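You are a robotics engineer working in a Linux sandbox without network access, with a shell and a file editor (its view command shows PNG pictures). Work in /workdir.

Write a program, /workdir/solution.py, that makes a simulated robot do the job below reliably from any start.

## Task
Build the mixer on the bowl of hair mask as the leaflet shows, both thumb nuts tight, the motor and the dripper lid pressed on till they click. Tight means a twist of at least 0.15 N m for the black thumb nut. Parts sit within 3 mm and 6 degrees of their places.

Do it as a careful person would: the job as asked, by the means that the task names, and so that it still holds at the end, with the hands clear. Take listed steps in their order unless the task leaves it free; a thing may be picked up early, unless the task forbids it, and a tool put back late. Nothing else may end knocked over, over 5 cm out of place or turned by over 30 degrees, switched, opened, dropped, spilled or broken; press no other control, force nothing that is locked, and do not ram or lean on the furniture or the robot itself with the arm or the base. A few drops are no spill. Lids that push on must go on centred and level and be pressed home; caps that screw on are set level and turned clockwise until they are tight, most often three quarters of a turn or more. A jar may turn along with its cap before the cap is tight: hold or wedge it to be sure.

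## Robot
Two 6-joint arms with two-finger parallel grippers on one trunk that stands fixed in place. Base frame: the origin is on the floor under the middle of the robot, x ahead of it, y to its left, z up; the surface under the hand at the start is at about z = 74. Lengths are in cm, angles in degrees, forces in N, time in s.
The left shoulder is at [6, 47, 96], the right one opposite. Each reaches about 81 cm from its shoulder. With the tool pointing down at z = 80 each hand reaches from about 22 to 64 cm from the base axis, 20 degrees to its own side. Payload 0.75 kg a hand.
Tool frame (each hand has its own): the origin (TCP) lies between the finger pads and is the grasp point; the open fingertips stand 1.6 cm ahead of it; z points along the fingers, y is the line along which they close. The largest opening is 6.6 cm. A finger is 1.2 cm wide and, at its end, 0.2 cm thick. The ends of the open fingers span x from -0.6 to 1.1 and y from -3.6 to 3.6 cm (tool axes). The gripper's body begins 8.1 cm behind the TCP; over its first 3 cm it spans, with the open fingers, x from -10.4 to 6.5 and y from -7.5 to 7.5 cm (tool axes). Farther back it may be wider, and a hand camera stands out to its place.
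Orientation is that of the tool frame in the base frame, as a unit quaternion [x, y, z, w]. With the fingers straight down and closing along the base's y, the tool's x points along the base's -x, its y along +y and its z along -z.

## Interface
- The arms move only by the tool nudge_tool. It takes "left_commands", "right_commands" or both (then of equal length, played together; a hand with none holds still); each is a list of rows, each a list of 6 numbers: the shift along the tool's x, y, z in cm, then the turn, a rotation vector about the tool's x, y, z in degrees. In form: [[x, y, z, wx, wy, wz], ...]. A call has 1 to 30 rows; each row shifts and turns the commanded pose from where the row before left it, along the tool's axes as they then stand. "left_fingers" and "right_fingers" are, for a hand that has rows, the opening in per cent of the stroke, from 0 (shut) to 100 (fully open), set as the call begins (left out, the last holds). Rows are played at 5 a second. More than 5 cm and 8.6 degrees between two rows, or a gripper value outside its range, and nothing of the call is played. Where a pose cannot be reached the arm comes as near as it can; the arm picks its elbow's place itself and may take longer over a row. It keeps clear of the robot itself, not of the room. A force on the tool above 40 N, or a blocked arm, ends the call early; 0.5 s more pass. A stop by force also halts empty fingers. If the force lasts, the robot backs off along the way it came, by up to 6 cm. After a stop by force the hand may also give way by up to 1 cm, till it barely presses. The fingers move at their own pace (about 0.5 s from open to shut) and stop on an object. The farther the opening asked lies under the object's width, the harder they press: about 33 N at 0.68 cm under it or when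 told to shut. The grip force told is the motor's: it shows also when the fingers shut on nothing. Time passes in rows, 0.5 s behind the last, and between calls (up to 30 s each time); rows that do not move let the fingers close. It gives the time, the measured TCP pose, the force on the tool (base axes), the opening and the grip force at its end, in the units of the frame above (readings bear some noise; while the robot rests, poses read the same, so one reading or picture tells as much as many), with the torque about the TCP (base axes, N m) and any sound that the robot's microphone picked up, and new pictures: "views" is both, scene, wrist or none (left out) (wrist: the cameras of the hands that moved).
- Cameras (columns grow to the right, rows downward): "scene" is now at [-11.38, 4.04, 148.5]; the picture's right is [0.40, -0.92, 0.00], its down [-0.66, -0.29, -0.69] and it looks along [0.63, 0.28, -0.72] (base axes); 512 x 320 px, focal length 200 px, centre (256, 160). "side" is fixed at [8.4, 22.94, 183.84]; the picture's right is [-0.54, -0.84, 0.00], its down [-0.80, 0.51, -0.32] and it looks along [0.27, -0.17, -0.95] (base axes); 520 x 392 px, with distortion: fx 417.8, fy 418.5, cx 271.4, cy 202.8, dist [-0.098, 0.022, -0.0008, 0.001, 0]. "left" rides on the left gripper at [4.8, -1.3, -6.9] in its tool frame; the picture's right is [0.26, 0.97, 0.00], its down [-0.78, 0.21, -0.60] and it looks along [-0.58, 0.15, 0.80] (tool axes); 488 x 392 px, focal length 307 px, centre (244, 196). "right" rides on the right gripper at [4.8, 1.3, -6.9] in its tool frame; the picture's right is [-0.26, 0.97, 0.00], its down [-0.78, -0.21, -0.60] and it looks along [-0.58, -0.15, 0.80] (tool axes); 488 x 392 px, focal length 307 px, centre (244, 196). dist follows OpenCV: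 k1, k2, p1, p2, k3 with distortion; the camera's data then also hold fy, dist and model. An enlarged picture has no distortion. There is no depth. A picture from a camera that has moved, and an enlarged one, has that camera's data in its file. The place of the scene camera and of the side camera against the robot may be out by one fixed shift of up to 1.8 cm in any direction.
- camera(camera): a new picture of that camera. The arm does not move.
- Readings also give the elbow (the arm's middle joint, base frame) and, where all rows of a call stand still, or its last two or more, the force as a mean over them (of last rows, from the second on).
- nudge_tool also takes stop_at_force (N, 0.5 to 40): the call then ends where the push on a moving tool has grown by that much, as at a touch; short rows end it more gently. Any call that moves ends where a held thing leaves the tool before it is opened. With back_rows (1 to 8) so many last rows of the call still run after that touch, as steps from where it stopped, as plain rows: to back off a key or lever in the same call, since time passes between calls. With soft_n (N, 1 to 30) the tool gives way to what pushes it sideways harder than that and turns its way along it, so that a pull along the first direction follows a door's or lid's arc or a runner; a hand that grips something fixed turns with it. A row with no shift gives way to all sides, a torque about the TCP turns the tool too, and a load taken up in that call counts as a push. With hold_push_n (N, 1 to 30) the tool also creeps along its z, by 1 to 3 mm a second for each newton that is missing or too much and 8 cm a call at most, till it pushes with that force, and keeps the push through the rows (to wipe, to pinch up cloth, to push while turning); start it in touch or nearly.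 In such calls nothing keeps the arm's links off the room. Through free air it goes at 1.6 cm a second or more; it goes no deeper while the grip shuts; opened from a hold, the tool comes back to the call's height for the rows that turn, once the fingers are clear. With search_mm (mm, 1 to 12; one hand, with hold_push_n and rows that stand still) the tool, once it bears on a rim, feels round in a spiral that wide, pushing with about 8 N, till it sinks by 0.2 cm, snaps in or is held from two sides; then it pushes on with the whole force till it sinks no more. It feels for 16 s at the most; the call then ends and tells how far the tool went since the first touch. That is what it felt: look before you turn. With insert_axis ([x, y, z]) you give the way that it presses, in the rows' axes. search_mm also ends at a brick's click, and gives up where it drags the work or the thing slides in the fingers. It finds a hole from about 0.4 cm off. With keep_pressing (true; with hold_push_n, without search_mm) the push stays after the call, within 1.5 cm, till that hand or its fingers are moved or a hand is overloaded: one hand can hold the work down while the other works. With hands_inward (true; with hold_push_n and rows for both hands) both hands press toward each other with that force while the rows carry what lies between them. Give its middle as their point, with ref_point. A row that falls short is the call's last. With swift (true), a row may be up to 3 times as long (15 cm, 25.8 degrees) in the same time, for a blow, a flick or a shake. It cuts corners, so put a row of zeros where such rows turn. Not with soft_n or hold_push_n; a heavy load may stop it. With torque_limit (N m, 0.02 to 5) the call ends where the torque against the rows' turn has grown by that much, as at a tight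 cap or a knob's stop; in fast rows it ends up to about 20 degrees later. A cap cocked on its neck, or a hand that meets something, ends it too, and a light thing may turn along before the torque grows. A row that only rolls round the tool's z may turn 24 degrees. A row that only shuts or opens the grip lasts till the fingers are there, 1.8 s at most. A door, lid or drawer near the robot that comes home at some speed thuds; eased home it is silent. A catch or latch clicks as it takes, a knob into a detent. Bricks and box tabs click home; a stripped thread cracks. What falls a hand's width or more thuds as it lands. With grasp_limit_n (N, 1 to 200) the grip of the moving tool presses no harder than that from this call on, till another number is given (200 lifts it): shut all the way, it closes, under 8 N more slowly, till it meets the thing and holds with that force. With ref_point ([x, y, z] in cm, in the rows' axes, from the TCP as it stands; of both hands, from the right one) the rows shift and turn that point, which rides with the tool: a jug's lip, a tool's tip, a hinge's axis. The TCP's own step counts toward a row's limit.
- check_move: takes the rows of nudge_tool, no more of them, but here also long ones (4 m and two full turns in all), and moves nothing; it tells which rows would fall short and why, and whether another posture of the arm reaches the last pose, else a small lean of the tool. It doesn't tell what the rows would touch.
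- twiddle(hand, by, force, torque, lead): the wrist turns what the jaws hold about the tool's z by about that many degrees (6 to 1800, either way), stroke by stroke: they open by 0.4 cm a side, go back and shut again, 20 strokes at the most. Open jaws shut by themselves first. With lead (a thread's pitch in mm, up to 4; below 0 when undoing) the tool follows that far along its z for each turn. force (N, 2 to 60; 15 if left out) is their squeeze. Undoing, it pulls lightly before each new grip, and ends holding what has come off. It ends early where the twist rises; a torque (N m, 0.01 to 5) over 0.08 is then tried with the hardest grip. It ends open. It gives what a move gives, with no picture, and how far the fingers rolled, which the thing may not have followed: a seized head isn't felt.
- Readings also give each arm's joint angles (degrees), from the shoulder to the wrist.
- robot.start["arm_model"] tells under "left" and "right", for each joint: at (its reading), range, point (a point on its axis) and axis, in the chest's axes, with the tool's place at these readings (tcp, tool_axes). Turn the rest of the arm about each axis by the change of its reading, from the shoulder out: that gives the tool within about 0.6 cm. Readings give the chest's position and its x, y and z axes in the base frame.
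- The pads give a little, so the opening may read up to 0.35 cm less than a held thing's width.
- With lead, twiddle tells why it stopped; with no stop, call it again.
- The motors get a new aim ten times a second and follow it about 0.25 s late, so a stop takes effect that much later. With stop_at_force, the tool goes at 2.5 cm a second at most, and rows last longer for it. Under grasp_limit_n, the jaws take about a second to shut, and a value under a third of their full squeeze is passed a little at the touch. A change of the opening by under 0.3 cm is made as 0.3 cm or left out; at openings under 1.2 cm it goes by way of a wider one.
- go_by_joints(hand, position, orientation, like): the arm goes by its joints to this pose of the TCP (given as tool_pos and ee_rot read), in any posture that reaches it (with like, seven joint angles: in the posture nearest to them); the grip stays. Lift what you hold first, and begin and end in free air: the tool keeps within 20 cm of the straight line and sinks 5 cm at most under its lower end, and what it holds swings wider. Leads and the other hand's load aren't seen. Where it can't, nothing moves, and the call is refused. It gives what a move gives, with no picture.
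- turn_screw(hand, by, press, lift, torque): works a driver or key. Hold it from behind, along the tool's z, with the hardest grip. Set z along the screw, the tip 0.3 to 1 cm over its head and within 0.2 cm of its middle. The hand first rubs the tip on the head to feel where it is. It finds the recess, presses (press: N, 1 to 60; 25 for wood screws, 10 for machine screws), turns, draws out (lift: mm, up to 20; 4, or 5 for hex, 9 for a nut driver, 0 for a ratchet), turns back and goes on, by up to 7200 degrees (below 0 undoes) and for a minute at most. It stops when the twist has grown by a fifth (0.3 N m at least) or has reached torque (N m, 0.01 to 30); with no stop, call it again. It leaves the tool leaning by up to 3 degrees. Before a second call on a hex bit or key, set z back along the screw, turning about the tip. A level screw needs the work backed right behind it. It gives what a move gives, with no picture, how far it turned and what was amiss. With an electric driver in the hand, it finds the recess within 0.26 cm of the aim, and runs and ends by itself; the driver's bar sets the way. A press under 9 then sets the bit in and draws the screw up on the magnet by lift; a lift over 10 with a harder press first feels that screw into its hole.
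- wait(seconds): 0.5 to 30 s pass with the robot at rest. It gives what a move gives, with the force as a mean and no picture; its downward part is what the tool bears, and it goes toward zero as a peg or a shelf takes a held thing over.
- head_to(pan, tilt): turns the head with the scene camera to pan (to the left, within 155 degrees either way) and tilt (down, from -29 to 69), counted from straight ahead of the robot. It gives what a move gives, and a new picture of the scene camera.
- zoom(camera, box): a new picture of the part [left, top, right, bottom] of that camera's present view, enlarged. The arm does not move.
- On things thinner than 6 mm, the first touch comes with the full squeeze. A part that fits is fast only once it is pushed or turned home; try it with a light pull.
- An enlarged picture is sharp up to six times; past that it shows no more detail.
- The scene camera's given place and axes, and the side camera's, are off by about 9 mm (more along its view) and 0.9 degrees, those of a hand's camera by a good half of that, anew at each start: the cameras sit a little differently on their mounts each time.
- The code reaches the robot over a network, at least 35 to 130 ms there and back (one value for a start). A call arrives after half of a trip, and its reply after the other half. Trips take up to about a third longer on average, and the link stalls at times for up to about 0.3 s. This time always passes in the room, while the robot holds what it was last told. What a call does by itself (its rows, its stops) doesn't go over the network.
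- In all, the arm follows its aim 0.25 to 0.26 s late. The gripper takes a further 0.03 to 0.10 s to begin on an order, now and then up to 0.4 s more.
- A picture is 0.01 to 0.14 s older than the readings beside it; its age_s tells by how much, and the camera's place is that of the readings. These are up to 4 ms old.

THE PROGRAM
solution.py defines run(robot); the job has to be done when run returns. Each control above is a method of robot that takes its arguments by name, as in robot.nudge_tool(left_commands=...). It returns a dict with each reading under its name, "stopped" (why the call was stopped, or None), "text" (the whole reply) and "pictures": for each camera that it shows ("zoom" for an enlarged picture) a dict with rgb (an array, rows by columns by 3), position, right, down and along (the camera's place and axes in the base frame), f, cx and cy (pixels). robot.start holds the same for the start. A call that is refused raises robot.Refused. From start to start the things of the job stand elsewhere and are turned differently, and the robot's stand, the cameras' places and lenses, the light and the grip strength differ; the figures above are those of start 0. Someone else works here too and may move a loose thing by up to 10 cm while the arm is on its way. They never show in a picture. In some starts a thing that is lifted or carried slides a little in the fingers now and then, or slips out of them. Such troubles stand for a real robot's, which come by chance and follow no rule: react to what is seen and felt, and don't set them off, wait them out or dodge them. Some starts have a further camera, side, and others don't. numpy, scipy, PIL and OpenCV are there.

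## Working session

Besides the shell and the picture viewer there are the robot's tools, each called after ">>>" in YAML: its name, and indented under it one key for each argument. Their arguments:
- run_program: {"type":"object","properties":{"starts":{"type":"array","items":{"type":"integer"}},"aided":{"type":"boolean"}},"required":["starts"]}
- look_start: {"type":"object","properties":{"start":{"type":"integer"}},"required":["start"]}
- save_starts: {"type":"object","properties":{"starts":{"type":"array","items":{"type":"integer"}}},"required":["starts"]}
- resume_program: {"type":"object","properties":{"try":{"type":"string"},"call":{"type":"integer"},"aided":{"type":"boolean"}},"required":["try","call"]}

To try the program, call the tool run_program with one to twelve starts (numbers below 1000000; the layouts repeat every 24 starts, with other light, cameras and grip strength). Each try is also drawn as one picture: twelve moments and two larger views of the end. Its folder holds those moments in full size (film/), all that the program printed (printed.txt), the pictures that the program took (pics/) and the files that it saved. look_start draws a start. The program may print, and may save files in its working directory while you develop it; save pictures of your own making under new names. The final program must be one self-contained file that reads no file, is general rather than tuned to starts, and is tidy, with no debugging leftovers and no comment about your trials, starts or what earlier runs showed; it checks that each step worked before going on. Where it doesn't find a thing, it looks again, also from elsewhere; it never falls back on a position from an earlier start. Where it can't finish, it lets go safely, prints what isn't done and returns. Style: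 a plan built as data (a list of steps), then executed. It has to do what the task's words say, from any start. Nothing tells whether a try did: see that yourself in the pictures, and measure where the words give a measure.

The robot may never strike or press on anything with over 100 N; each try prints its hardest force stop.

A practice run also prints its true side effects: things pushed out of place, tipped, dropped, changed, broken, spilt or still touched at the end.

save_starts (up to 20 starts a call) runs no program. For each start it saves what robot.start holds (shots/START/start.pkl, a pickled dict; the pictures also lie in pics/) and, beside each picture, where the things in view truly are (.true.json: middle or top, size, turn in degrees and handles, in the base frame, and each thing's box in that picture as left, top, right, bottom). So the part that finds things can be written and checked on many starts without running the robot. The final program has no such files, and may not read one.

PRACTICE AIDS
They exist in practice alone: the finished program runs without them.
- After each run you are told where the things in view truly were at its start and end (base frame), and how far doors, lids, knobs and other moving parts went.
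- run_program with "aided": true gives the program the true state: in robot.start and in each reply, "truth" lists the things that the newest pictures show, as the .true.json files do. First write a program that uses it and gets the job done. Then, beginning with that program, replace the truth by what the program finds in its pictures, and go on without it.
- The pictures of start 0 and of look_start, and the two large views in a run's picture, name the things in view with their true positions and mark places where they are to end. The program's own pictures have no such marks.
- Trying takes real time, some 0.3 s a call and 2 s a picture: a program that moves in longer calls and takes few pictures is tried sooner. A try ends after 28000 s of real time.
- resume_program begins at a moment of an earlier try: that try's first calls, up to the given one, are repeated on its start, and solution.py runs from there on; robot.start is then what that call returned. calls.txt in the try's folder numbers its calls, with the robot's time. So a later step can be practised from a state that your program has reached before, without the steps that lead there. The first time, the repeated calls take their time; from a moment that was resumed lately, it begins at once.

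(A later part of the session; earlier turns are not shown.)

>>> run_program:
  starts: [25,27,29,30,32,33,34,35,36,37,38,39]
  aided: true

```text
start 25: the program ran to its end; ended at 1157 s after 744 calls; force stops 0; side effects: none; picture: runs/041_start25/film.png
truly, at the start (base frame, cm): mixer bowl middle [38.7, 21.0, 78.4], turned -114.0 degrees; wire beater middle [30.0, 72.0, 79.2], turned -123.0 degrees; grey bush middle [36.1, 56.3, 75.5], turned -72.0 degrees; orange gear middle [31.1, 3.2, 75.6], turned 30.0 degrees; wire beater middle [38.8, 62.5, 80.0], turned 5.0 degrees; grey bush middle [33.6, 61.8, 75.5], turned -146.0 degrees; orange gear middle [30.8, -13.1, 75.6], turned 146.0 degrees; bowl lid middle [53.0, 58.0, 77.5], turned -75.0 degrees; blue gear middle [33.4, -21.6, 75.9], turned -110.0 degrees; gear cover middle [42.1, -2.2, 77.2], turned -95.0 degrees; oil dripper middle [55.8, 3.6, 77.9], turned 78.0 degrees; red drip pin middle [54.9, -15.3, 78.7], turned -95.0 degrees; black thumb nut middle [52.4, -10.4, 75.8], turned 88.0 degrees; black thumb nut middle [33.6, -2.8, 75.8], turned -91.0 degrees; cordless motor middle [49.0, -17.4, 77.0], turned 48.0 degrees; dripper lid middle [58.0, -8.0, 75.5], turned -99.0 degrees
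truly, at the end (base frame, cm): mixer bowl middle [38.7, 21.0, 78.4], turned -114.0 degrees; wire beater middle [39.6, 22.9, 80.5], turned -175.0 degrees; grey bush middle [37.9, 18.9, 83.5], turned -84.0 degrees; orange gear middle [39.6, 22.9, 85.0], turned 11.0 degrees; wire beater middle [37.8, 19.0, 80.5], turned -55.0 degrees; grey bush middle [39.6, 22.9, 83.5], turned 119.0 degrees; orange gear middle [37.9, 18.9, 85.0], turned 71.0 degrees; bowl lid middle [38.8, 20.9, 84.7], turned -114.0 degrees; blue gear middle [33.4, -21.6, 75.9], turned -110.0 degrees; gear cover middle [42.1, -2.2, 77.2], turned -95.0 degrees; oil dripper middle [55.8, 3.6, 77.9], turned 78.0 degrees; red drip pin middle [54.9, -15.3, 78.7], turned -95.0 degrees; black thumb nut middle [52.4, -10.4, 75.8], turned 88.0 degrees; black thumb nut middle [33.6, -2.8, 75.8], turned -91.0 degrees; cordless motor middle [49.0, -17.3, 77.0], turned 89.0 degrees; dripper lid middle [58.0, -8.0, 75.5], turned -99.0 degrees
beater 2: the beater is not where it was thought to be
blue gear: the blue gear is not where it was thought to be
blue gear: the blue gear is not where it was thought to be
blue gear: the blue gear is not to be found
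blue gear: the blue gear is not where it was thought to be
blue gear: the blue gear is not to be found
blue gear: the blue gear is not to be found
blue gear: the blue gear is not to be found
blue gear: the blue gear is not to be found
Not done: blue gear, cover, thumb nut 1, thumb nut 1 tight, thumb nut 2, thumb nut 2 tight, thumb nut 1 still tight, lid square on the bowl, motor, motor clicked, dripper, dripper lid, dripper lid clicked, drip pin, lid still square

start 27: the program ran to its end; ended at 3927 s after 1552 calls; force stops 0; side effects: none; picture: runs/041_start27/film.png
truly, at the start (base frame, cm): mixer bowl middle [55.6, 5.3, 78.4], turned 150.0 degrees; wire beater middle [48.1, 49.1, 80.0], turned -60.0 degrees; grey bush middle [54.7, 26.3, 75.5], turned 33.0 degrees; orange gear middle [37.3, -6.9, 75.3], turned 24.0 degrees; wire beater middle [36.4, 16.0, 75.5], turned 170.0 degrees; grey bush middle [44.6, 29.1, 75.5], turned 139.0 degrees; orange gear middle [40.3, -33.6, 75.6], turned -179.0 degrees; bowl lid middle [61.5, 39.5, 77.5], turned 180.0 degrees; blue gear middle [62.6, -33.1, 76.1], turned 33.0 degrees; gear cover middle [48.2, -16.0, 77.2], turned -90.0 degrees; oil dripper middle [60.5, -12.5, 78.1], turned -90.0 degrees; red drip pin middle [60.5, -27.5, 78.7], turned -90.0 degrees; black thumb nut middle [40.4, -20.3, 75.8], turned -110.0 degrees; black thumb nut middle [57.4, -35.8, 75.0], turned -136.0 degrees; cordless motor middle [49.7, -33.7, 77.0], turned -72.0 degrees; dripper lid middle [60.4, -22.0, 75.5], turned -134.0 degrees
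truly, at the end (base frame, cm): mixer bowl middle [47.9, 9.0, 78.4], turned -179.0 degrees; wire beater middle [45.2, 8.4, 79.5], turned -159.0 degrees; grey bush middle [48.3, 11.0, 83.5], turned 23.0 degrees; orange gear middle [37.3, -6.9, 75.3], turned 24.0 degrees; wire beater middle [48.9, 10.1, 77.1], turned 130.0 degrees; grey bush middle [36.4, 0.9, 74.7], turned 78.0 degrees; orange gear middle [40.3, -33.6, 75.6], turned -179.0 degrees; bowl lid middle [48.1, 8.9, 84.7], turned 83.0 degrees; blue gear middle [62.6, -33.1, 76.1], turned 33.0 degrees; gear cover middle [48.2, -16.0, 77.2], turned -90.0 degrees; oil dripper middle [60.5, -12.5, 78.1], turned -90.0 degrees; red drip pin middle [60.5, -27.5, 78.7], turned -90.0 degrees; black thumb nut middle [40.4, -20.3, 75.8], turned -110.0 degrees; black thumb nut middle [57.4, -35.8, 75.0], turned -136.0 degrees; cordless motor middle [49.7, -33.7, 77.0], turned -72.0 degrees; dripper lid middle [60.4, -22.0, 75.5], turned -134.0 degrees
beater 2: the beater is not where it was thought to be
beater 2: the beater is not to be found
beater 2: the beater is not where it was thought to be
beater 2: the beater is not to be found
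beater 2: the beater is not where it was thought to be
bowl within reach, with the beaters out of its way: no way to get at the bowl
bush 1: the bush does not go on
bush 2: the bush is not where it was thought to be
bush 2: the bush does not go on
bush 2: the bush does not go on
bush 2: the bush does not go on
bush 2: the bush does not go on
bush 2: the bush does not go on
bush 2: the bush does not go on
bush 2: the bush does not go on
Not done: bush 2, orange gear 1, orange gear 2, blue gear, cover, thumb nut 1, thumb nut 1 tight, thumb nut 2, thumb nut 2 tight, thumb nut 1 still tight, lid square on the bowl, motor, motor clicked, dripper, dripper lid, dripper lid clicked, drip pin, lid still square

start 29: the program ran to its end; ended at 2288 s after 1365 calls; force stops 0; side effects: mixer needle on the floor; picture: runs/041_start29/film.png
truly, at the start (base frame, cm): mixer bowl middle [42.7, 22.6, 78.4], turned 66.0 degrees; wire beater middle [37.0, 50.2, 80.0], turned -94.0 degrees; grey bush middle [27.1, 54.0, 75.0], turned -79.0 degrees; orange gear middle [33.0, 3.0, 75.6], turned -90.0 degrees; wire beater middle [34.7, 38.1, 80.0], turned -55.0 degrees; grey bush middle [35.3, 66.8, 74.7], turned -119.0 degrees; orange gear middle [33.9, -5.8, 75.6], turned -128.0 degrees; bowl lid middle [50.5, 45.6, 77.5], turned 165.0 degrees; blue gear middle [29.4, -21.0, 75.8], turned -93.0 degrees; gear cover middle [43.2, -1.0, 77.2], turned -90.0 degrees; oil dripper middle [56.6, -1.2, 77.9], turned 39.0 degrees; red drip pin middle [55.5, -12.5, 78.7], turned -90.0 degrees; black thumb nut middle [48.4, -10.7, 75.8], turned -86.0 degrees; black thumb nut middle [36.3, -16.8, 75.8], turned -137.0 degrees; cordless motor middle [44.8, -19.0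, 77.0], turned 116.0 degrees; dripper lid middle [59.9, -19.4, 75.5], turned 11.0 degrees
truly, at the end (base frame, cm): mixer bowl middle [42.8, 22.7, 78.4], turned 65.0 degrees; wire beater middle [41.9, 20.6, 80.5], turned -145.0 degrees; grey bush middle [41.9, 20.5, 83.5], turned 33.0 degrees; orange gear middle [41.9, 20.5, 85.0], turned -110.0 degrees; wire beater middle [43.6, 24.6, 80.5], turned -83.0 degrees; grey bush middle [43.6, 24.6, 83.5], turned 100.0 degrees; orange gear middle [43.6, 24.5, 85.0], turned -161.0 degrees; bowl lid middle [42.7, 22.5, 84.7], turned -114.0 degrees; blue gear middle [45.7, 19.8, 85.5], turned -139.0 degrees; gear cover middle [44.3, 21.8, 85.8], turned -114.0 degrees; oil dripper middle [37.8, 24.8, 85.2], turned 70.0 degrees; red drip pin middle [17.8, 4.4, 0.5], turned 159.0 degrees; black thumb nut middle [40.9, 17.3, 87.6], turned 63.0 degrees; black thumb nut middle [45.4, 27.3, 87.6], turned 66.0 degrees; cordless motor middle [45.6, 19.9, 91.5], turned 62.0 degrees; dripper lid middle [37.8, 24.8, 88.6], turned 61.0 degrees
beater 2: the beater is not where it was thought to be
drip pin: the drip pin does not go on
drip pin: the drip pin does not go on
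drip pin: the drip pin is not over its place
drip pin: the drip pin is not where it was thought to be
drip pin: the drip pin is not where it was thought to be
drip pin: the drip pin is not where it was thought to be
drip pin: the drip pin is not where it was thought to be
drip pin: the drip pin is not to be found
Not done: drip pin, lid still square

start 30: the program ran to its end; ended at 1576 s after 877 calls; force stops 0; side effects: none; picture: runs/041_start30/film.png
truly, at the start (base frame, cm): mixer bowl middle [42.4, 24.7, 78.4], turned 56.0 degrees; wire beater middle [34.3, 71.9, 75.6], turned -166.0 degrees; grey bush middle [30.1, 52.2, 75.5], turned -51.0 degrees; orange gear middle [33.7, 7.4, 75.5], turned 76.0 degrees; wire beater middle [31.8, 73.8, 75.5], turned 176.0 degrees; grey bush middle [50.2, 59.6, 75.5], turned -45.0 degrees; orange gear middle [33.8, -12.9, 75.6], turned 3.0 degrees; bowl lid middle [49.0, 48.6, 77.5], turned -90.0 degrees; blue gear middle [54.0, -19.2, 76.1], turned -131.0 degrees; gear cover middle [43.1, 4.9, 77.2], turned 88.0 degrees; oil dripper middle [61.8, -0.4, 75.7], turned -40.0 degrees; red drip pin middle [55.5, -12.5, 78.7], turned -90.0 degrees; black thumb nut middle [33.7, -3.7, 75.8], turned 53.0 degrees; black thumb nut middle [29.7, -5.9, 75.8], turned 5.0 degrees; cordless motor middle [46.3, -6.6, 77.0], turned -23.0 degrees; dripper lid middle [39.0, -21.0, 75.2], turned 141.0 degrees
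truly, at the end (base frame, cm): mixer bowl middle [42.4, 24.7, 78.4], turned 55.0 degrees; wire beater middle [43.6, 26.5, 80.5], turned -93.0 degrees; grey bush middle [41.3, 22.9, 83.5], turned -48.0 degrees; orange gear middle [41.3, 22.9, 85.0], turned -11.0 degrees; wire beater middle [41.2, 22.8, 80.5], turned 131.0 degrees; grey bush middle [43.7, 26.5, 83.5], turned -22.0 degrees; orange gear middle [43.7, 26.5, 85.0], turned -66.0 degrees; bowl lid middle [42.5, 24.6, 84.7], turned -124.0 degrees; blue gear middle [44.9, 21.6, 85.5], turned -59.0 degrees; gear cover middle [43.9, 23.7, 85.8], turned -123.0 degrees; oil dripper middle [61.8, -0.4, 75.7], turned -40.0 degrees; red drip pin middle [55.5, -12.5, 78.7], turned -90.0 degrees; black thumb nut middle [39.8, 19.8, 87.6], turned -152.0 degrees; black thumb nut middle [45.9, 29.0, 87.6], turned -134.0 degrees; cordless motor middle [44.9, 21.6, 91.5], turned 57.0 degrees; dripper lid middle [39.0, -21.0, 75.2], turned 140.0 degrees
bush 1: the bush is not where it was thought to be
bush 2: the bush is not where it was thought to be
dripper: no way to get at the dripper
dripper: no way to get at the dripper
dripper: no way to get at the dripper
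dripper: no way to get at the dripper
dripper: no way to get at the dripper
dripper: no way to get at the dripper
dripper: no way to get at the dripper
dripper: no way to get at the dripper
Not done: dripper, dripper lid, dripper lid clicked, drip pin, lid still square

start 32: the program ran to its end; ended at 1145 s after 701 calls; force stops 0; side effects: none; picture: runs/041_start32/film.png
truly, at the start (base frame, cm): mixer bowl middle [56.7, 18.2, 78.4], turned 8.0 degrees; wire beater middle [33.0, 62.7, 79.2], turned 38.0 degrees; grey bush middle [43.7, 57.8, 75.5], turned -114.0 degrees; orange gear middle [38.4, 7.9, 75.4], turned 175.0 degrees; wire beater middle [60.8, 47.3, 80.0], turned 90.0 degrees; grey bush middle [39.0, 59.8, 75.5], turned 163.0 degrees; orange gear middle [35.8, -0.9, 75.6], turned -44.0 degrees; bowl lid middle [58.7, 65.4, 77.5], turned -118.0 degrees; blue gear middle [34.2, -15.5, 76.1], turned 156.0 degrees; gear cover middle [48.2, -1.0, 77.2], turned -90.0 degrees; oil dripper middle [58.2, -7.3, 77.9], turned -97.0 degrees; red drip pin middle [60.5, -12.5, 78.7], turned -90.0 degrees; black thumb nut middle [38.1, -25.2, 75.0], turned -170.0 degrees; black thumb nut middle [69.1, -10.3, 75.0], turned 104.0 degrees; cordless motor middle [47.5, -10.7, 77.0], turned 71.0 degrees; dripper lid middle [57.9, -18.3, 75.5], turned -53.0 degrees
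truly, at the end (base frame, cm): mixer bowl middle [51.1, 21.5, 78.4], turned 5.0 degrees; wire beater middle [53.2, 21.7, 80.5], turned -81.0 degrees; grey bush middle [48.8, 21.4, 83.5], turned -121.0 degrees; orange gear middle [53.1, 21.6, 85.0], turned -134.0 degrees; wire beater middle [48.8, 21.3, 80.5], turned 67.0 degrees; grey bush middle [53.1, 21.6, 83.5], turned 76.0 degrees; orange gear middle [48.8, 21.4, 85.0], turned -8.0 degrees; bowl lid middle [50.9, 21.5, 84.7], turned -176.0 degrees; blue gear middle [50.0, 17.8, 85.5], turned -46.0 degrees; gear cover middle [51.0, 19.9, 85.8], turned -176.0 degrees; oil dripper middle [58.2, -7.3, 77.9], turned -97.0 degrees; red drip pin middle [60.5, -12.5, 78.7], turned -90.0 degrees; black thumb nut middle [31.0, -2.4, 75.1], turned -101.0 degrees; black thumb nut middle [69.1, -10.3, 75.0], turned 104.0 degrees; cordless motor middle [47.5, -10.7, 77.0], turned 71.0 degrees; dripper lid middle [57.9, -18.3, 75.5], turned -53.0 degrees
beater 2: the beater is not where it was thought to be
orange gear 1: the orange gear is not where it was thought to be
thumb nut 1: the thumb nut is not where it was thought to be
thumb nut 1: no way to get at the thumb nut
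thumb nut 1: no way to get at the thumb nut
thumb nut 1: no way to get at the thumb nut
thumb nut 1: no way to get at the thumb nut
thumb nut 1: no way to get at the thumb nut
thumb nut 1: no way to get at the thumb nut
thumb nut 1: no way to get at the thumb nut
Not done: thumb nut 1, thumb nut 1 tight, thumb nut 2, thumb nut 2 tight, thumb nut 1 still tight, lid square on the bowl, motor, motor clicked, dripper, dripper lid, dripper lid clicked, drip pin, lid still square

start 33: the program ran to its end; ended at 2034 s after 1125 calls; force stops 3, the hardest at 42 N; side effects: none; picture: runs/041_start33/film.png
truly, at the start (base frame, cm): mixer bowl middle [53.5, 12.5, 78.4], turned -173.0 degrees; wire beater middle [31.4, 38.9, 80.0], turned 172.0 degrees; grey bush middle [45.2, 58.7, 75.5], turned 143.0 degrees; orange gear middle [30.0, 1.7, 75.4], turned -164.0 degrees; wire beater middle [38.2, 54.4, 80.0], turned 143.0 degrees; grey bush middle [29.2, 46.9, 75.5], turned 131.0 degrees; orange gear middle [32.1, -4.7, 75.6], turned 10.0 degrees; bowl lid middle [52.3, 37.3, 77.5], turned 172.0 degrees; blue gear middle [32.8, -25.2, 76.1], turned -160.0 degrees; gear cover middle [41.9, -6.7, 77.2], turned -89.0 degrees; oil dripper middle [46.6, -17.9, 77.9], turned -2.0 degrees; red drip pin middle [54.5, -17.9, 78.7], turned -89.0 degrees; black thumb nut middle [63.6, -14.2, 75.0], turned 59.0 degrees; black thumb nut middle [57.0, -22.2, 75.8], turned -10.0 degrees; cordless motor middle [29.3, -19.1, 77.0], turned 63.0 degrees; dripper lid middle [48.2, -24.0, 75.5], turned -61.0 degrees
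truly, at the end (base frame, cm): mixer bowl middle [48.0, 16.4, 78.4], turned -172.0 degrees; wire beater middle [50.2, 16.8, 80.5], turned 147.0 degrees; grey bush middle [50.2, 16.8, 83.5], turned -171.0 degrees; orange gear middle [45.9, 16.1, 85.0], turned 179.0 degrees; wire beater middle [45.9, 16.1, 80.5], turned 96.0 degrees; grey bush middle [45.9, 16.1, 83.5], turned -136.0 degrees; orange gear middle [50.3, 16.8, 85.0], turned 159.0 degrees; bowl lid middle [48.1, 16.4, 84.7], turned -172.0 degrees; blue gear middle [47.5, 12.6, 85.5], turned 95.0 degrees; gear cover middle [48.3, 14.7, 85.8], turned -172.0 degrees; oil dripper middle [47.4, 21.9, 85.2], turned 139.0 degrees; red drip pin middle [29.4, -15.7, 75.5], turned 13.0 degrees; black thumb nut middle [42.7, 15.2, 87.6], turned 177.0 degrees; black thumb nut middle [53.6, 16.8, 87.6], turned -106.0 degrees; cordless motor middle [47.4, 12.5, 91.5], turned -138.0 degrees; dripper lid middle [47.4, 21.9, 88.6], turned -24.0 degrees
beater 2: the beater is not where it was thought to be
cover: the cover is not where it was thought to be
drip pin: the fingers did not get the drip pin
drip pin: the drip pin can't be made out in the hand
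drip pin: the right arm was stopped on its way
drip pin: the drip pin can't be made out in the hand
drip pin: the drip pin is not where it was thought to be
drip pin: the drip pin is not where it was thought to be
drip pin: the drip pin is not where it was thought to be
drip pin: no way to get at the drip pin
Not done: drip pin, lid still square

start 34: the program ran to its end; ended at 2551 s after 1451 calls; force stops 0; side effects: mixer needle on the floor; picture: runs/041_start34/film.png
truly, at the start (base frame, cm): mixer bowl middle [48.9, 19.0, 78.4], turned -17.0 degrees; wire beater middle [35.9, 49.8, 80.0], turned -143.0 degrees; grey bush middle [36.0, 59.0, 75.5], turned -33.0 degrees; orange gear middle [36.0, 0.5, 75.6], turned 160.0 degrees; wire beater middle [52.1, 57.7, 80.0], turned -16.0 degrees; grey bush middle [42.9, 61.9, 74.8], turned 11.0 degrees; orange gear middle [34.1, -13.1, 75.6], turned 57.0 degrees; bowl lid middle [51.6, 40.7, 77.5], turned 75.0 degrees; blue gear middle [39.5, -23.7, 76.1], turned 140.0 degrees; gear cover middle [47.4, -5.6, 77.2], turned -90.0 degrees; oil dripper middle [63.0, -2.9, 77.9], turned -91.0 degrees; red drip pin middle [59.8, -17.1, 78.7], turned -90.0 degrees; black thumb nut middle [57.2, -13.4, 75.8], turned 124.0 degrees; black thumb nut middle [65.6, -23.6, 75.0], turned -27.0 degrees; cordless motor middle [51.1, -22.8, 77.0], turned 108.0 degrees; dripper lid middle [50.4, -16.0, 75.5], turned -76.0 degrees
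truly, at the end (base frame, cm): mixer bowl middle [48.2, 19.3, 78.4], turned -22.0 degrees; wire beater middle [50.3, 18.5, 80.5], turned -157.0 degrees; grey bush middle [50.4, 18.5, 83.5], turned -115.0 degrees; orange gear middle [50.4, 18.5, 85.0], turned -166.0 degrees; wire beater middle [46.2, 20.2, 80.5], turned -72.0 degrees; grey bush middle [46.3, 20.3, 83.5], turned -25.0 degrees; orange gear middle [46.3, 20.2, 85.0], turned 105.0 degrees; bowl lid middle [48.4, 19.4, 84.7], turned -25.0 degrees; gear cover middle [49.1, 20.9, 85.8], turned -25.0 degrees; oil dripper middle [46.1, 14.3, 85.2], turned -79.0 degrees; red drip pin middle [39.5, -53.0, 0.7], turned 125.0 degrees; black thumb nut middle [53.5, 17.4, 87.6], turned 71.0 degrees; black thumb nut middle [43.5, 22.0, 87.6], turned -143.0 degrees; cordless motor middle [51.1, 22.3, 91.5], turned 73.0 degrees; dripper lid middle [46.1, 14.3, 88.6], turned 10.0 degrees; parts board middle [49.5, 47.4, 75.4], turned -90.0 degrees
beater 2: the beater is not where it was thought to be
drip pin: the drip pin does not go on
drip pin: the drip pin does not go on
drip pin: the drip pin does not go on
drip pin: the drip pin is not where it was thought to be
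drip pin: the drip pin is not to be found
drip pin: the drip pin is not where it was thought to be
drip pin: no way to get at the drip pin
drip pin: the drip pin is not where it was thought to be
Not done: drip pin, lid still square

start 35: the program ran to its end; ended at 1675 s after 890 calls; force stops 0; side effects: none; picture: runs/041_start35/film.png
truly, at the start (base frame, cm): mixer bowl middle [38.8, 7.2, 78.4], turned 87.0 degrees; wire beater middle [32.7, 33.3, 80.0], turned 138.0 degrees; grey bush middle [38.9, 51.8, 75.5], turned 23.0 degrees; orange gear middle [29.3, -10.8, 75.6], turned 150.0 degrees; wire beater middle [37.5, 45.1, 80.0], turned 47.0 degrees; grey bush middle [45.5, 48.3, 75.5], turned -126.0 degrees; orange gear middle [34.6, -20.0, 75.6], turned 169.0 degrees; bowl lid middle [52.7, 31.3, 77.5], turned 177.0 degrees; blue gear middle [30.0, -29.2, 76.1], turned 103.0 degrees; gear cover middle [43.2, -15.5, 77.2], turned -92.0 degrees; oil dripper middle [51.8, -12.3, 77.9], turned -152.0 degrees; red drip pin middle [54.9, -27.5, 78.7], turned -92.0 degrees; black thumb nut middle [65.2, -8.9, 75.0], turned 63.0 degrees; black thumb nut middle [55.9, -39.5, 75.0], turned 106.0 degrees; cordless motor middle [48.8, -35.8, 76.8], turned -24.0 degrees; dripper lid middle [58.9, -22.8, 75.5], turned -165.0 degrees
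truly, at the end (base frame, cm): mixer bowl middle [38.6, 7.2, 78.4], turned 86.0 degrees; wire beater middle [38.6, 5.0, 80.5], turned 118.0 degrees; grey bush middle [38.7, 5.0, 83.5], turned -89.0 degrees; orange gear middle [38.9, 9.4, 85.0], turned 166.0 degrees; wire beater middle [38.8, 9.4, 80.5], turned -5.0 degrees; grey bush middle [38.8, 9.4, 83.5], turned -132.0 degrees; orange gear middle [38.7, 5.0, 85.0], turned -117.0 degrees; bowl lid middle [38.8, 7.2, 84.7], turned 89.0 degrees; blue gear middle [35.1, 8.5, 85.5], turned 16.0 degrees; gear cover middle [37.2, 7.3, 85.8], turned 88.0 degrees; oil dripper middle [44.3, 7.1, 85.2], turned -37.0 degrees; red drip pin middle [44.3, 7.1, 87.4], turned -138.0 degrees; black thumb nut middle [38.3, 1.7, 87.6], turned -4.0 degrees; black thumb nut middle [38.6, 12.7, 87.6], turned -168.0 degrees; cordless motor middle [35.2, 8.5, 91.5], turned -71.0 degrees; dripper lid middle [44.3, 7.1, 88.6], turned -45.0 degrees
beater 1: the beater is not where it was thought to be
orange gear 1: the orange gear is not where it was thought to be
thumb nut 2: the thumb nut is not where it was thought to be
The mixer is built.

start 36: the program ran to its end; ended at 1806 s after 1102 calls; force stops 3, the hardest at 49 N; side effects: none; picture: runs/041_start36/film.png
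truly, at the start (base frame, cm): mixer bowl middle [52.4, 17.6, 78.4], turned 1.0 degrees; wire beater middle [40.3, 47.2, 80.0], turned -169.0 degrees; grey bush middle [38.2, 57.5, 75.0], turned 177.0 degrees; orange gear middle [53.2, -31.2, 75.4], turned 65.0 degrees; wire beater middle [40.2, 30.0, 80.0], turned 26.0 degrees; grey bush middle [51.8, 35.0, 75.5], turned 132.0 degrees; orange gear middle [35.0, -7.9, 75.6], turned -68.0 degrees; bowl lid middle [55.7, 50.1, 77.5], turned -51.0 degrees; blue gear middle [37.7, -27.7, 76.1], turned -120.0 degrees; gear cover middle [51.6, -1.8, 77.0], turned -48.0 degrees; oil dripper middle [69.4, -15.3, 75.7], turned 69.0 degrees; red drip pin middle [59.9, -23.0, 78.7], turned -92.0 degrees; black thumb nut middle [63.2, -7.6, 75.8], turned -58.0 degrees; black thumb nut middle [69.6, -29.0, 75.0], turned 103.0 degrees; cordless motor middle [37.5, -20.8, 77.0], turned 110.0 degrees; dripper lid middle [50.9, -23.5, 75.5], turned -125.0 degrees
truly, at the end (base frame, cm): mixer bowl middle [49.6, 19.3, 78.4], turned -2.0 degrees; wire beater middle [47.3, 19.4, 80.5], turned 145.0 degrees; grey bush middle [47.3, 19.4, 83.5], turned 70.0 degrees; orange gear middle [47.3, 19.4, 85.0], turned -45.0 degrees; wire beater middle [51.7, 19.3, 80.5], turned 14.0 degrees; grey bush middle [51.7, 19.3, 83.5], turned 91.0 degrees; orange gear middle [51.7, 19.3, 85.0], turned -43.0 degrees; bowl lid middle [49.5, 19.4, 84.7], turned -2.0 degrees; blue gear middle [50.8, 23.1, 85.5], turned -165.0 degrees; gear cover middle [49.6, 21.1, 85.8], turned -2.0 degrees; oil dripper middle [49.3, 13.9, 85.2], turned 104.0 degrees; red drip pin middle [49.2, 14.0, 87.4], turned -105.0 degrees; black thumb nut middle [55.0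, 19.6, 87.6], turned -139.0 degrees; black thumb nut middle [44.0, 20.0, 87.6], turned -50.0 degrees; cordless motor middle [50.8, 23.1, 91.5], turned -74.0 degrees; dripper lid middle [49.3, 13.9, 88.6], turned -68.0 degrees
bush 1: the bush is not where it was thought to be
bush 2: the fingers did not get the bush
bush 2: the fingers did not get the bush
bush 2: the fingers did not get the bush
orange gear 2: the orange gear is not where it was thought to be
The mixer is built.

start 37: the program ran to its end; ended at 1264 s after 676 calls; force stops 0; side effects: none; picture: runs/041_start37/film.png
truly, at the start (base frame, cm): mixer bowl middle [48.6, 20.8, 78.4], turned -28.0 degrees; wire beater middle [45.0, 35.6, 80.0], turned 89.0 degrees; grey bush middle [28.4, 59.0, 75.5], turned -106.0 degrees; orange gear middle [31.3, -2.2, 75.6], turned -42.0 degrees; wire beater middle [30.7, 39.2, 80.0], turned 11.0 degrees; grey bush middle [28.3, 45.4, 75.5], turned -158.0 degrees; orange gear middle [31.5, -11.2, 75.6], turned -133.0 degrees; bowl lid middle [47.9, 53.3, 77.5], turned 172.0 degrees; blue gear middle [49.6, -26.2, 75.8], turned 60.0 degrees; gear cover middle [45.0, -1.2, 77.2], turned -79.0 degrees; oil dripper middle [53.2, -27.8, 75.7], turned -11.0 degrees; red drip pin middle [55.5, -17.5, 78.7], turned -90.0 degrees; black thumb nut middle [58.0, 6.3, 75.0], turned 101.0 degrees; black thumb nut middle [34.8, -25.8, 75.0], turned -130.0 degrees; cordless motor middle [40.9, -17.7, 77.0], turned -121.0 degrees; dripper lid middle [56.6, -6.1, 75.5], turned 48.0 degrees
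truly, at the end (base frame, cm): mixer bowl middle [48.7, 20.8, 78.4], turned -28.0 degrees; wire beater middle [46.8, 21.8, 80.5], turned 76.0 degrees; grey bush middle [50.5, 19.5, 83.5], turned -148.0 degrees; orange gear middle [46.8, 21.8, 85.0], turned -17.0 degrees; wire beater middle [50.6, 19.6, 80.5], turned 88.0 degrees; grey bush middle [46.8, 21.8, 83.5], turned -102.0 degrees; orange gear middle [50.6, 19.4, 85.0], turned -126.0 degrees; bowl lid middle [48.7, 20.6, 84.7], turned 148.0 degrees; blue gear middle [45.7, 18.1, 85.5], turned 167.0 degrees; gear cover middle [47.7, 19.1, 85.8], turned 149.0 degrees; oil dripper middle [53.2, -27.8, 75.7], turned -11.0 degrees; red drip pin middle [55.5, -17.4, 78.7], turned -90.0 degrees; black thumb nut middle [58.0, 6.3, 75.0], turned 101.0 degrees; black thumb nut middle [43.8, 23.1, 87.6], turned 39.0 degrees; cordless motor middle [40.9, -17.6, 77.0], turned -121.0 degrees; dripper lid middle [56.6, -6.0, 75.5], turned 48.0 degrees
beater 2: the beater is not where it was thought to be
thumb nut 1: no way to get at the thumb nut
thumb nut 2: no way to get at the thumb nut
thumb nut 2: no way to get at the thumb nut
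thumb nut 2: no way to get at the thumb nut
thumb nut 2: no way to get at the thumb nut
thumb nut 2: no way to get at the thumb nut
thumb nut 2: no way to get at the thumb nut
thumb nut 2: no way to get at the thumb nut
thumb nut 2: no way to get at the thumb nut
Not done: thumb nut 2, thumb nut 2 tight, thumb nut 1 still tight, lid square on the bowl, motor, motor clicked, dripper, dripper lid, dripper lid clicked, drip pin, lid still square

start 38: the program ran to its end; ended at 2169 s after 1342 calls; force stops 1, the hardest at 40 N; side effects: none; picture: runs/041_start38/film.png
truly, at the start (base frame, cm): mixer bowl middle [42.9, 15.8, 78.4], turned -176.0 degrees; wire beater middle [44.6, 42.2, 80.0], turned -157.0 degrees; grey bush middle [40.1, 48.3, 75.5], turned -179.0 degrees; orange gear middle [35.7, -22.6, 75.6], turned 59.0 degrees; wire beater middle [29.9, 42.3, 80.0], turned -96.0 degrees; grey bush middle [38.0, 61.3, 75.5], turned -149.0 degrees; orange gear middle [33.0, -10.0, 75.6], turned -90.0 degrees; bowl lid middle [51.5, 55.8, 77.5], turned -78.0 degrees; blue gear middle [28.3, -16.7, 75.9], turned 164.0 degrees; gear cover middle [44.6, -6.5, 77.2], turned -2.0 degrees; oil dripper middle [57.2, 6.5, 75.8], turned -144.0 degrees; red drip pin middle [55.5, -17.5, 78.7], turned -90.0 degrees; black thumb nut middle [45.5, -30.1, 75.0], turned -69.0 degrees; black thumb nut middle [48.2, -20.8, 75.8], turned 10.0 degrees; cordless motor middle [54.0, -24.7, 77.0], turned -156.0 degrees; dripper lid middle [59.6, -7.5, 75.5], turned 116.0 degrees
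truly, at the end (base frame, cm): mixer bowl middle [43.1, 15.9, 78.4], turned -176.0 degrees; wire beater middle [41.0, 15.7, 80.5], turned 175.0 degrees; grey bush middle [41.0, 15.7, 83.5], turned 115.0 degrees; orange gear middle [45.4, 16.3, 85.0], turned -163.0 degrees; wire beater middle [45.3, 16.2, 80.5], turned -106.0 degrees; grey bush middle [45.4, 16.3, 83.5], turned 151.0 degrees; orange gear middle [41.0, 15.8, 85.0], turned -160.0 degrees; bowl lid middle [43.2, 16.1, 84.7], turned -173.0 degrees; blue gear middle [42.4, 12.2, 85.5], turned 35.0 degrees; gear cover middle [43.3, 14.3, 85.8], turned -173.0 degrees; oil dripper middle [42.5, 21.5, 85.2], turned 66.0 degrees; red drip pin middle [42.5, 21.4, 87.4], turned -64.0 degrees; black thumb nut middle [48.7, 16.4, 87.6], turned -51.0 degrees; black thumb nut middle [37.7, 15.0, 87.6], turned 163.0 degrees; cordless motor middle [42.4, 12.2, 91.5], turned -118.0 degrees; dripper lid middle [42.5, 21.4, 88.6], turned -111.0 degrees
beater 2: the beater is not where it was thought to be
bush 2: the bush is not where it was thought to be
orange gear 2: the orange gear was stopped on its way down
drip pin: the fingers did not get the drip pin
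drip pin: the drip pin does not go on
drip pin: the drip pin does not go on
The mixer is built.

start 39: the program ran to its end; ended at 2064 s after 1168 calls; force stops 1, the hardest at 40 N; side effects: none; picture: runs/041_start39/film.png
truly, at the start (base frame, cm): mixer bowl middle [52.9, 23.9, 78.4], turned 163.0 degrees; wire beater middle [34.4, 41.8, 80.0], turned -112.0 degrees; grey bush middle [41.5, 61.0, 75.5], turned 127.0 degrees; orange gear middle [35.8, 0.5, 75.6], turned 176.0 degrees; wire beater middle [35.6, 56.8, 80.0], turned -36.0 degrees; grey bush middle [49.5, 59.3, 75.5], turned 109.0 degrees; orange gear middle [41.7, -24.1, 75.6], turned 14.0 degrees; bowl lid middle [52.7, 46.9, 77.5], turned -85.0 degrees; blue gear middle [37.7, -5.4, 76.1], turned 42.0 degrees; gear cover middle [49.1, 0.7, 77.2], turned 100.0 degrees; oil dripper middle [58.6, -8.4, 77.9], turned 160.0 degrees; red drip pin middle [61.2, -17.5, 78.7], turned -90.0 degrees; black thumb nut middle [49.0, -15.8, 75.8], turned -90.0 degrees; black thumb nut middle [56.5, -15.0, 75.8], turned -84.0 degrees; cordless motor middle [58.0, -23.6, 77.0], turned 179.0 degrees; dripper lid middle [34.0, -23.1, 75.3], turned -140.0 degrees
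truly, at the end (base frame, cm): mixer bowl middle [54.6, 27.3, 78.4], turned 132.0 degrees; wire beater middle [53.2, 28.9, 80.5], turned -155.0 degrees; grey bush middle [56.3, 25.8, 83.5], turned 27.0 degrees; orange gear middle [53.3, 28.9, 85.0], turned -166.0 degrees; wire beater middle [56.2, 25.7, 80.5], turned -84.0 degrees; grey bush middle [53.2, 28.8, 83.5], turned -9.0 degrees; orange gear middle [56.3, 25.8, 85.0], turned -57.0 degrees; bowl lid middle [54.8, 27.3, 84.7], turned 135.0 degrees; blue gear middle [51.3, 25.5, 85.5], turned 15.0 degrees; gear cover middle [53.6, 26.1, 85.8], turned 135.0 degrees; oil dripper middle [58.6, 31.2, 85.2], turned 113.0 degrees; red drip pin middle [58.6, 31.1, 87.4], turned 110.0 degrees; black thumb nut middle [58.4, 23.2, 87.6], turned 100.0 degrees; black thumb nut middle [50.6, 30.9, 87.6], turned 116.0 degrees; cordless motor middle [51.3, 25.5, 91.5], turned 6.0 degrees; dripper lid middle [58.6, 31.2, 88.6], turned -118.0 degrees
beater 2: the beater is not where it was thought to be
thumb nut 1 tight: the thumb nut does not get tight
motor: the fingers did not get the motor
motor: no free way for the right arm
drip pin: the fingers did not get the drip pin
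drip pin: the drip pin is not where it was thought to be
drip pin: the drip pin lies otherwise than it seemed
drip pin: the drip pin is not where it was thought to be
The mixer is built.
```

```bash
cd /workdir; ls; wc -l src/*.py; cat solution.py; ls runs | tail -30
```

```text
__pycache__
core.py
dev.py
exp0.py
exp1.py
harness.py
kin0.py
pics
runs
shots
solution.py
src
start0
tools
v
   115 src/a_base.py
   199 src/b_solids.py
   149 src/c_parts.py
   225 src/d_view.py
   136 src/e_belief.py
   243 src/f_arm.py
   118 src/g_grips.py
    85 src/h_spot.py
   264 src/h_table.py
   168 src/h_takestock.py
   140 src/i_ways.py
   168 src/j_hands.py
   256 src/k_fit.py
   197 src/m_job.py
  2463 total
import sys; sys.path.insert(0,'/workdir')
from harness import *
def run(robot): core.run(Spy(robot))
038_start0
038_start3
039_start24
039_start25
039_start26
039_start27
039_start28
039_start29
039_start30
039_start31
039_start32
039_start33
039_start34
039_start35
040_start24
040_start26
040_start28
040_start31
041_start25
041_start27
041_start29
041_start30
041_start32
041_start33
041_start34
041_start35
041_start36
041_start37
041_start38
041_start39
```

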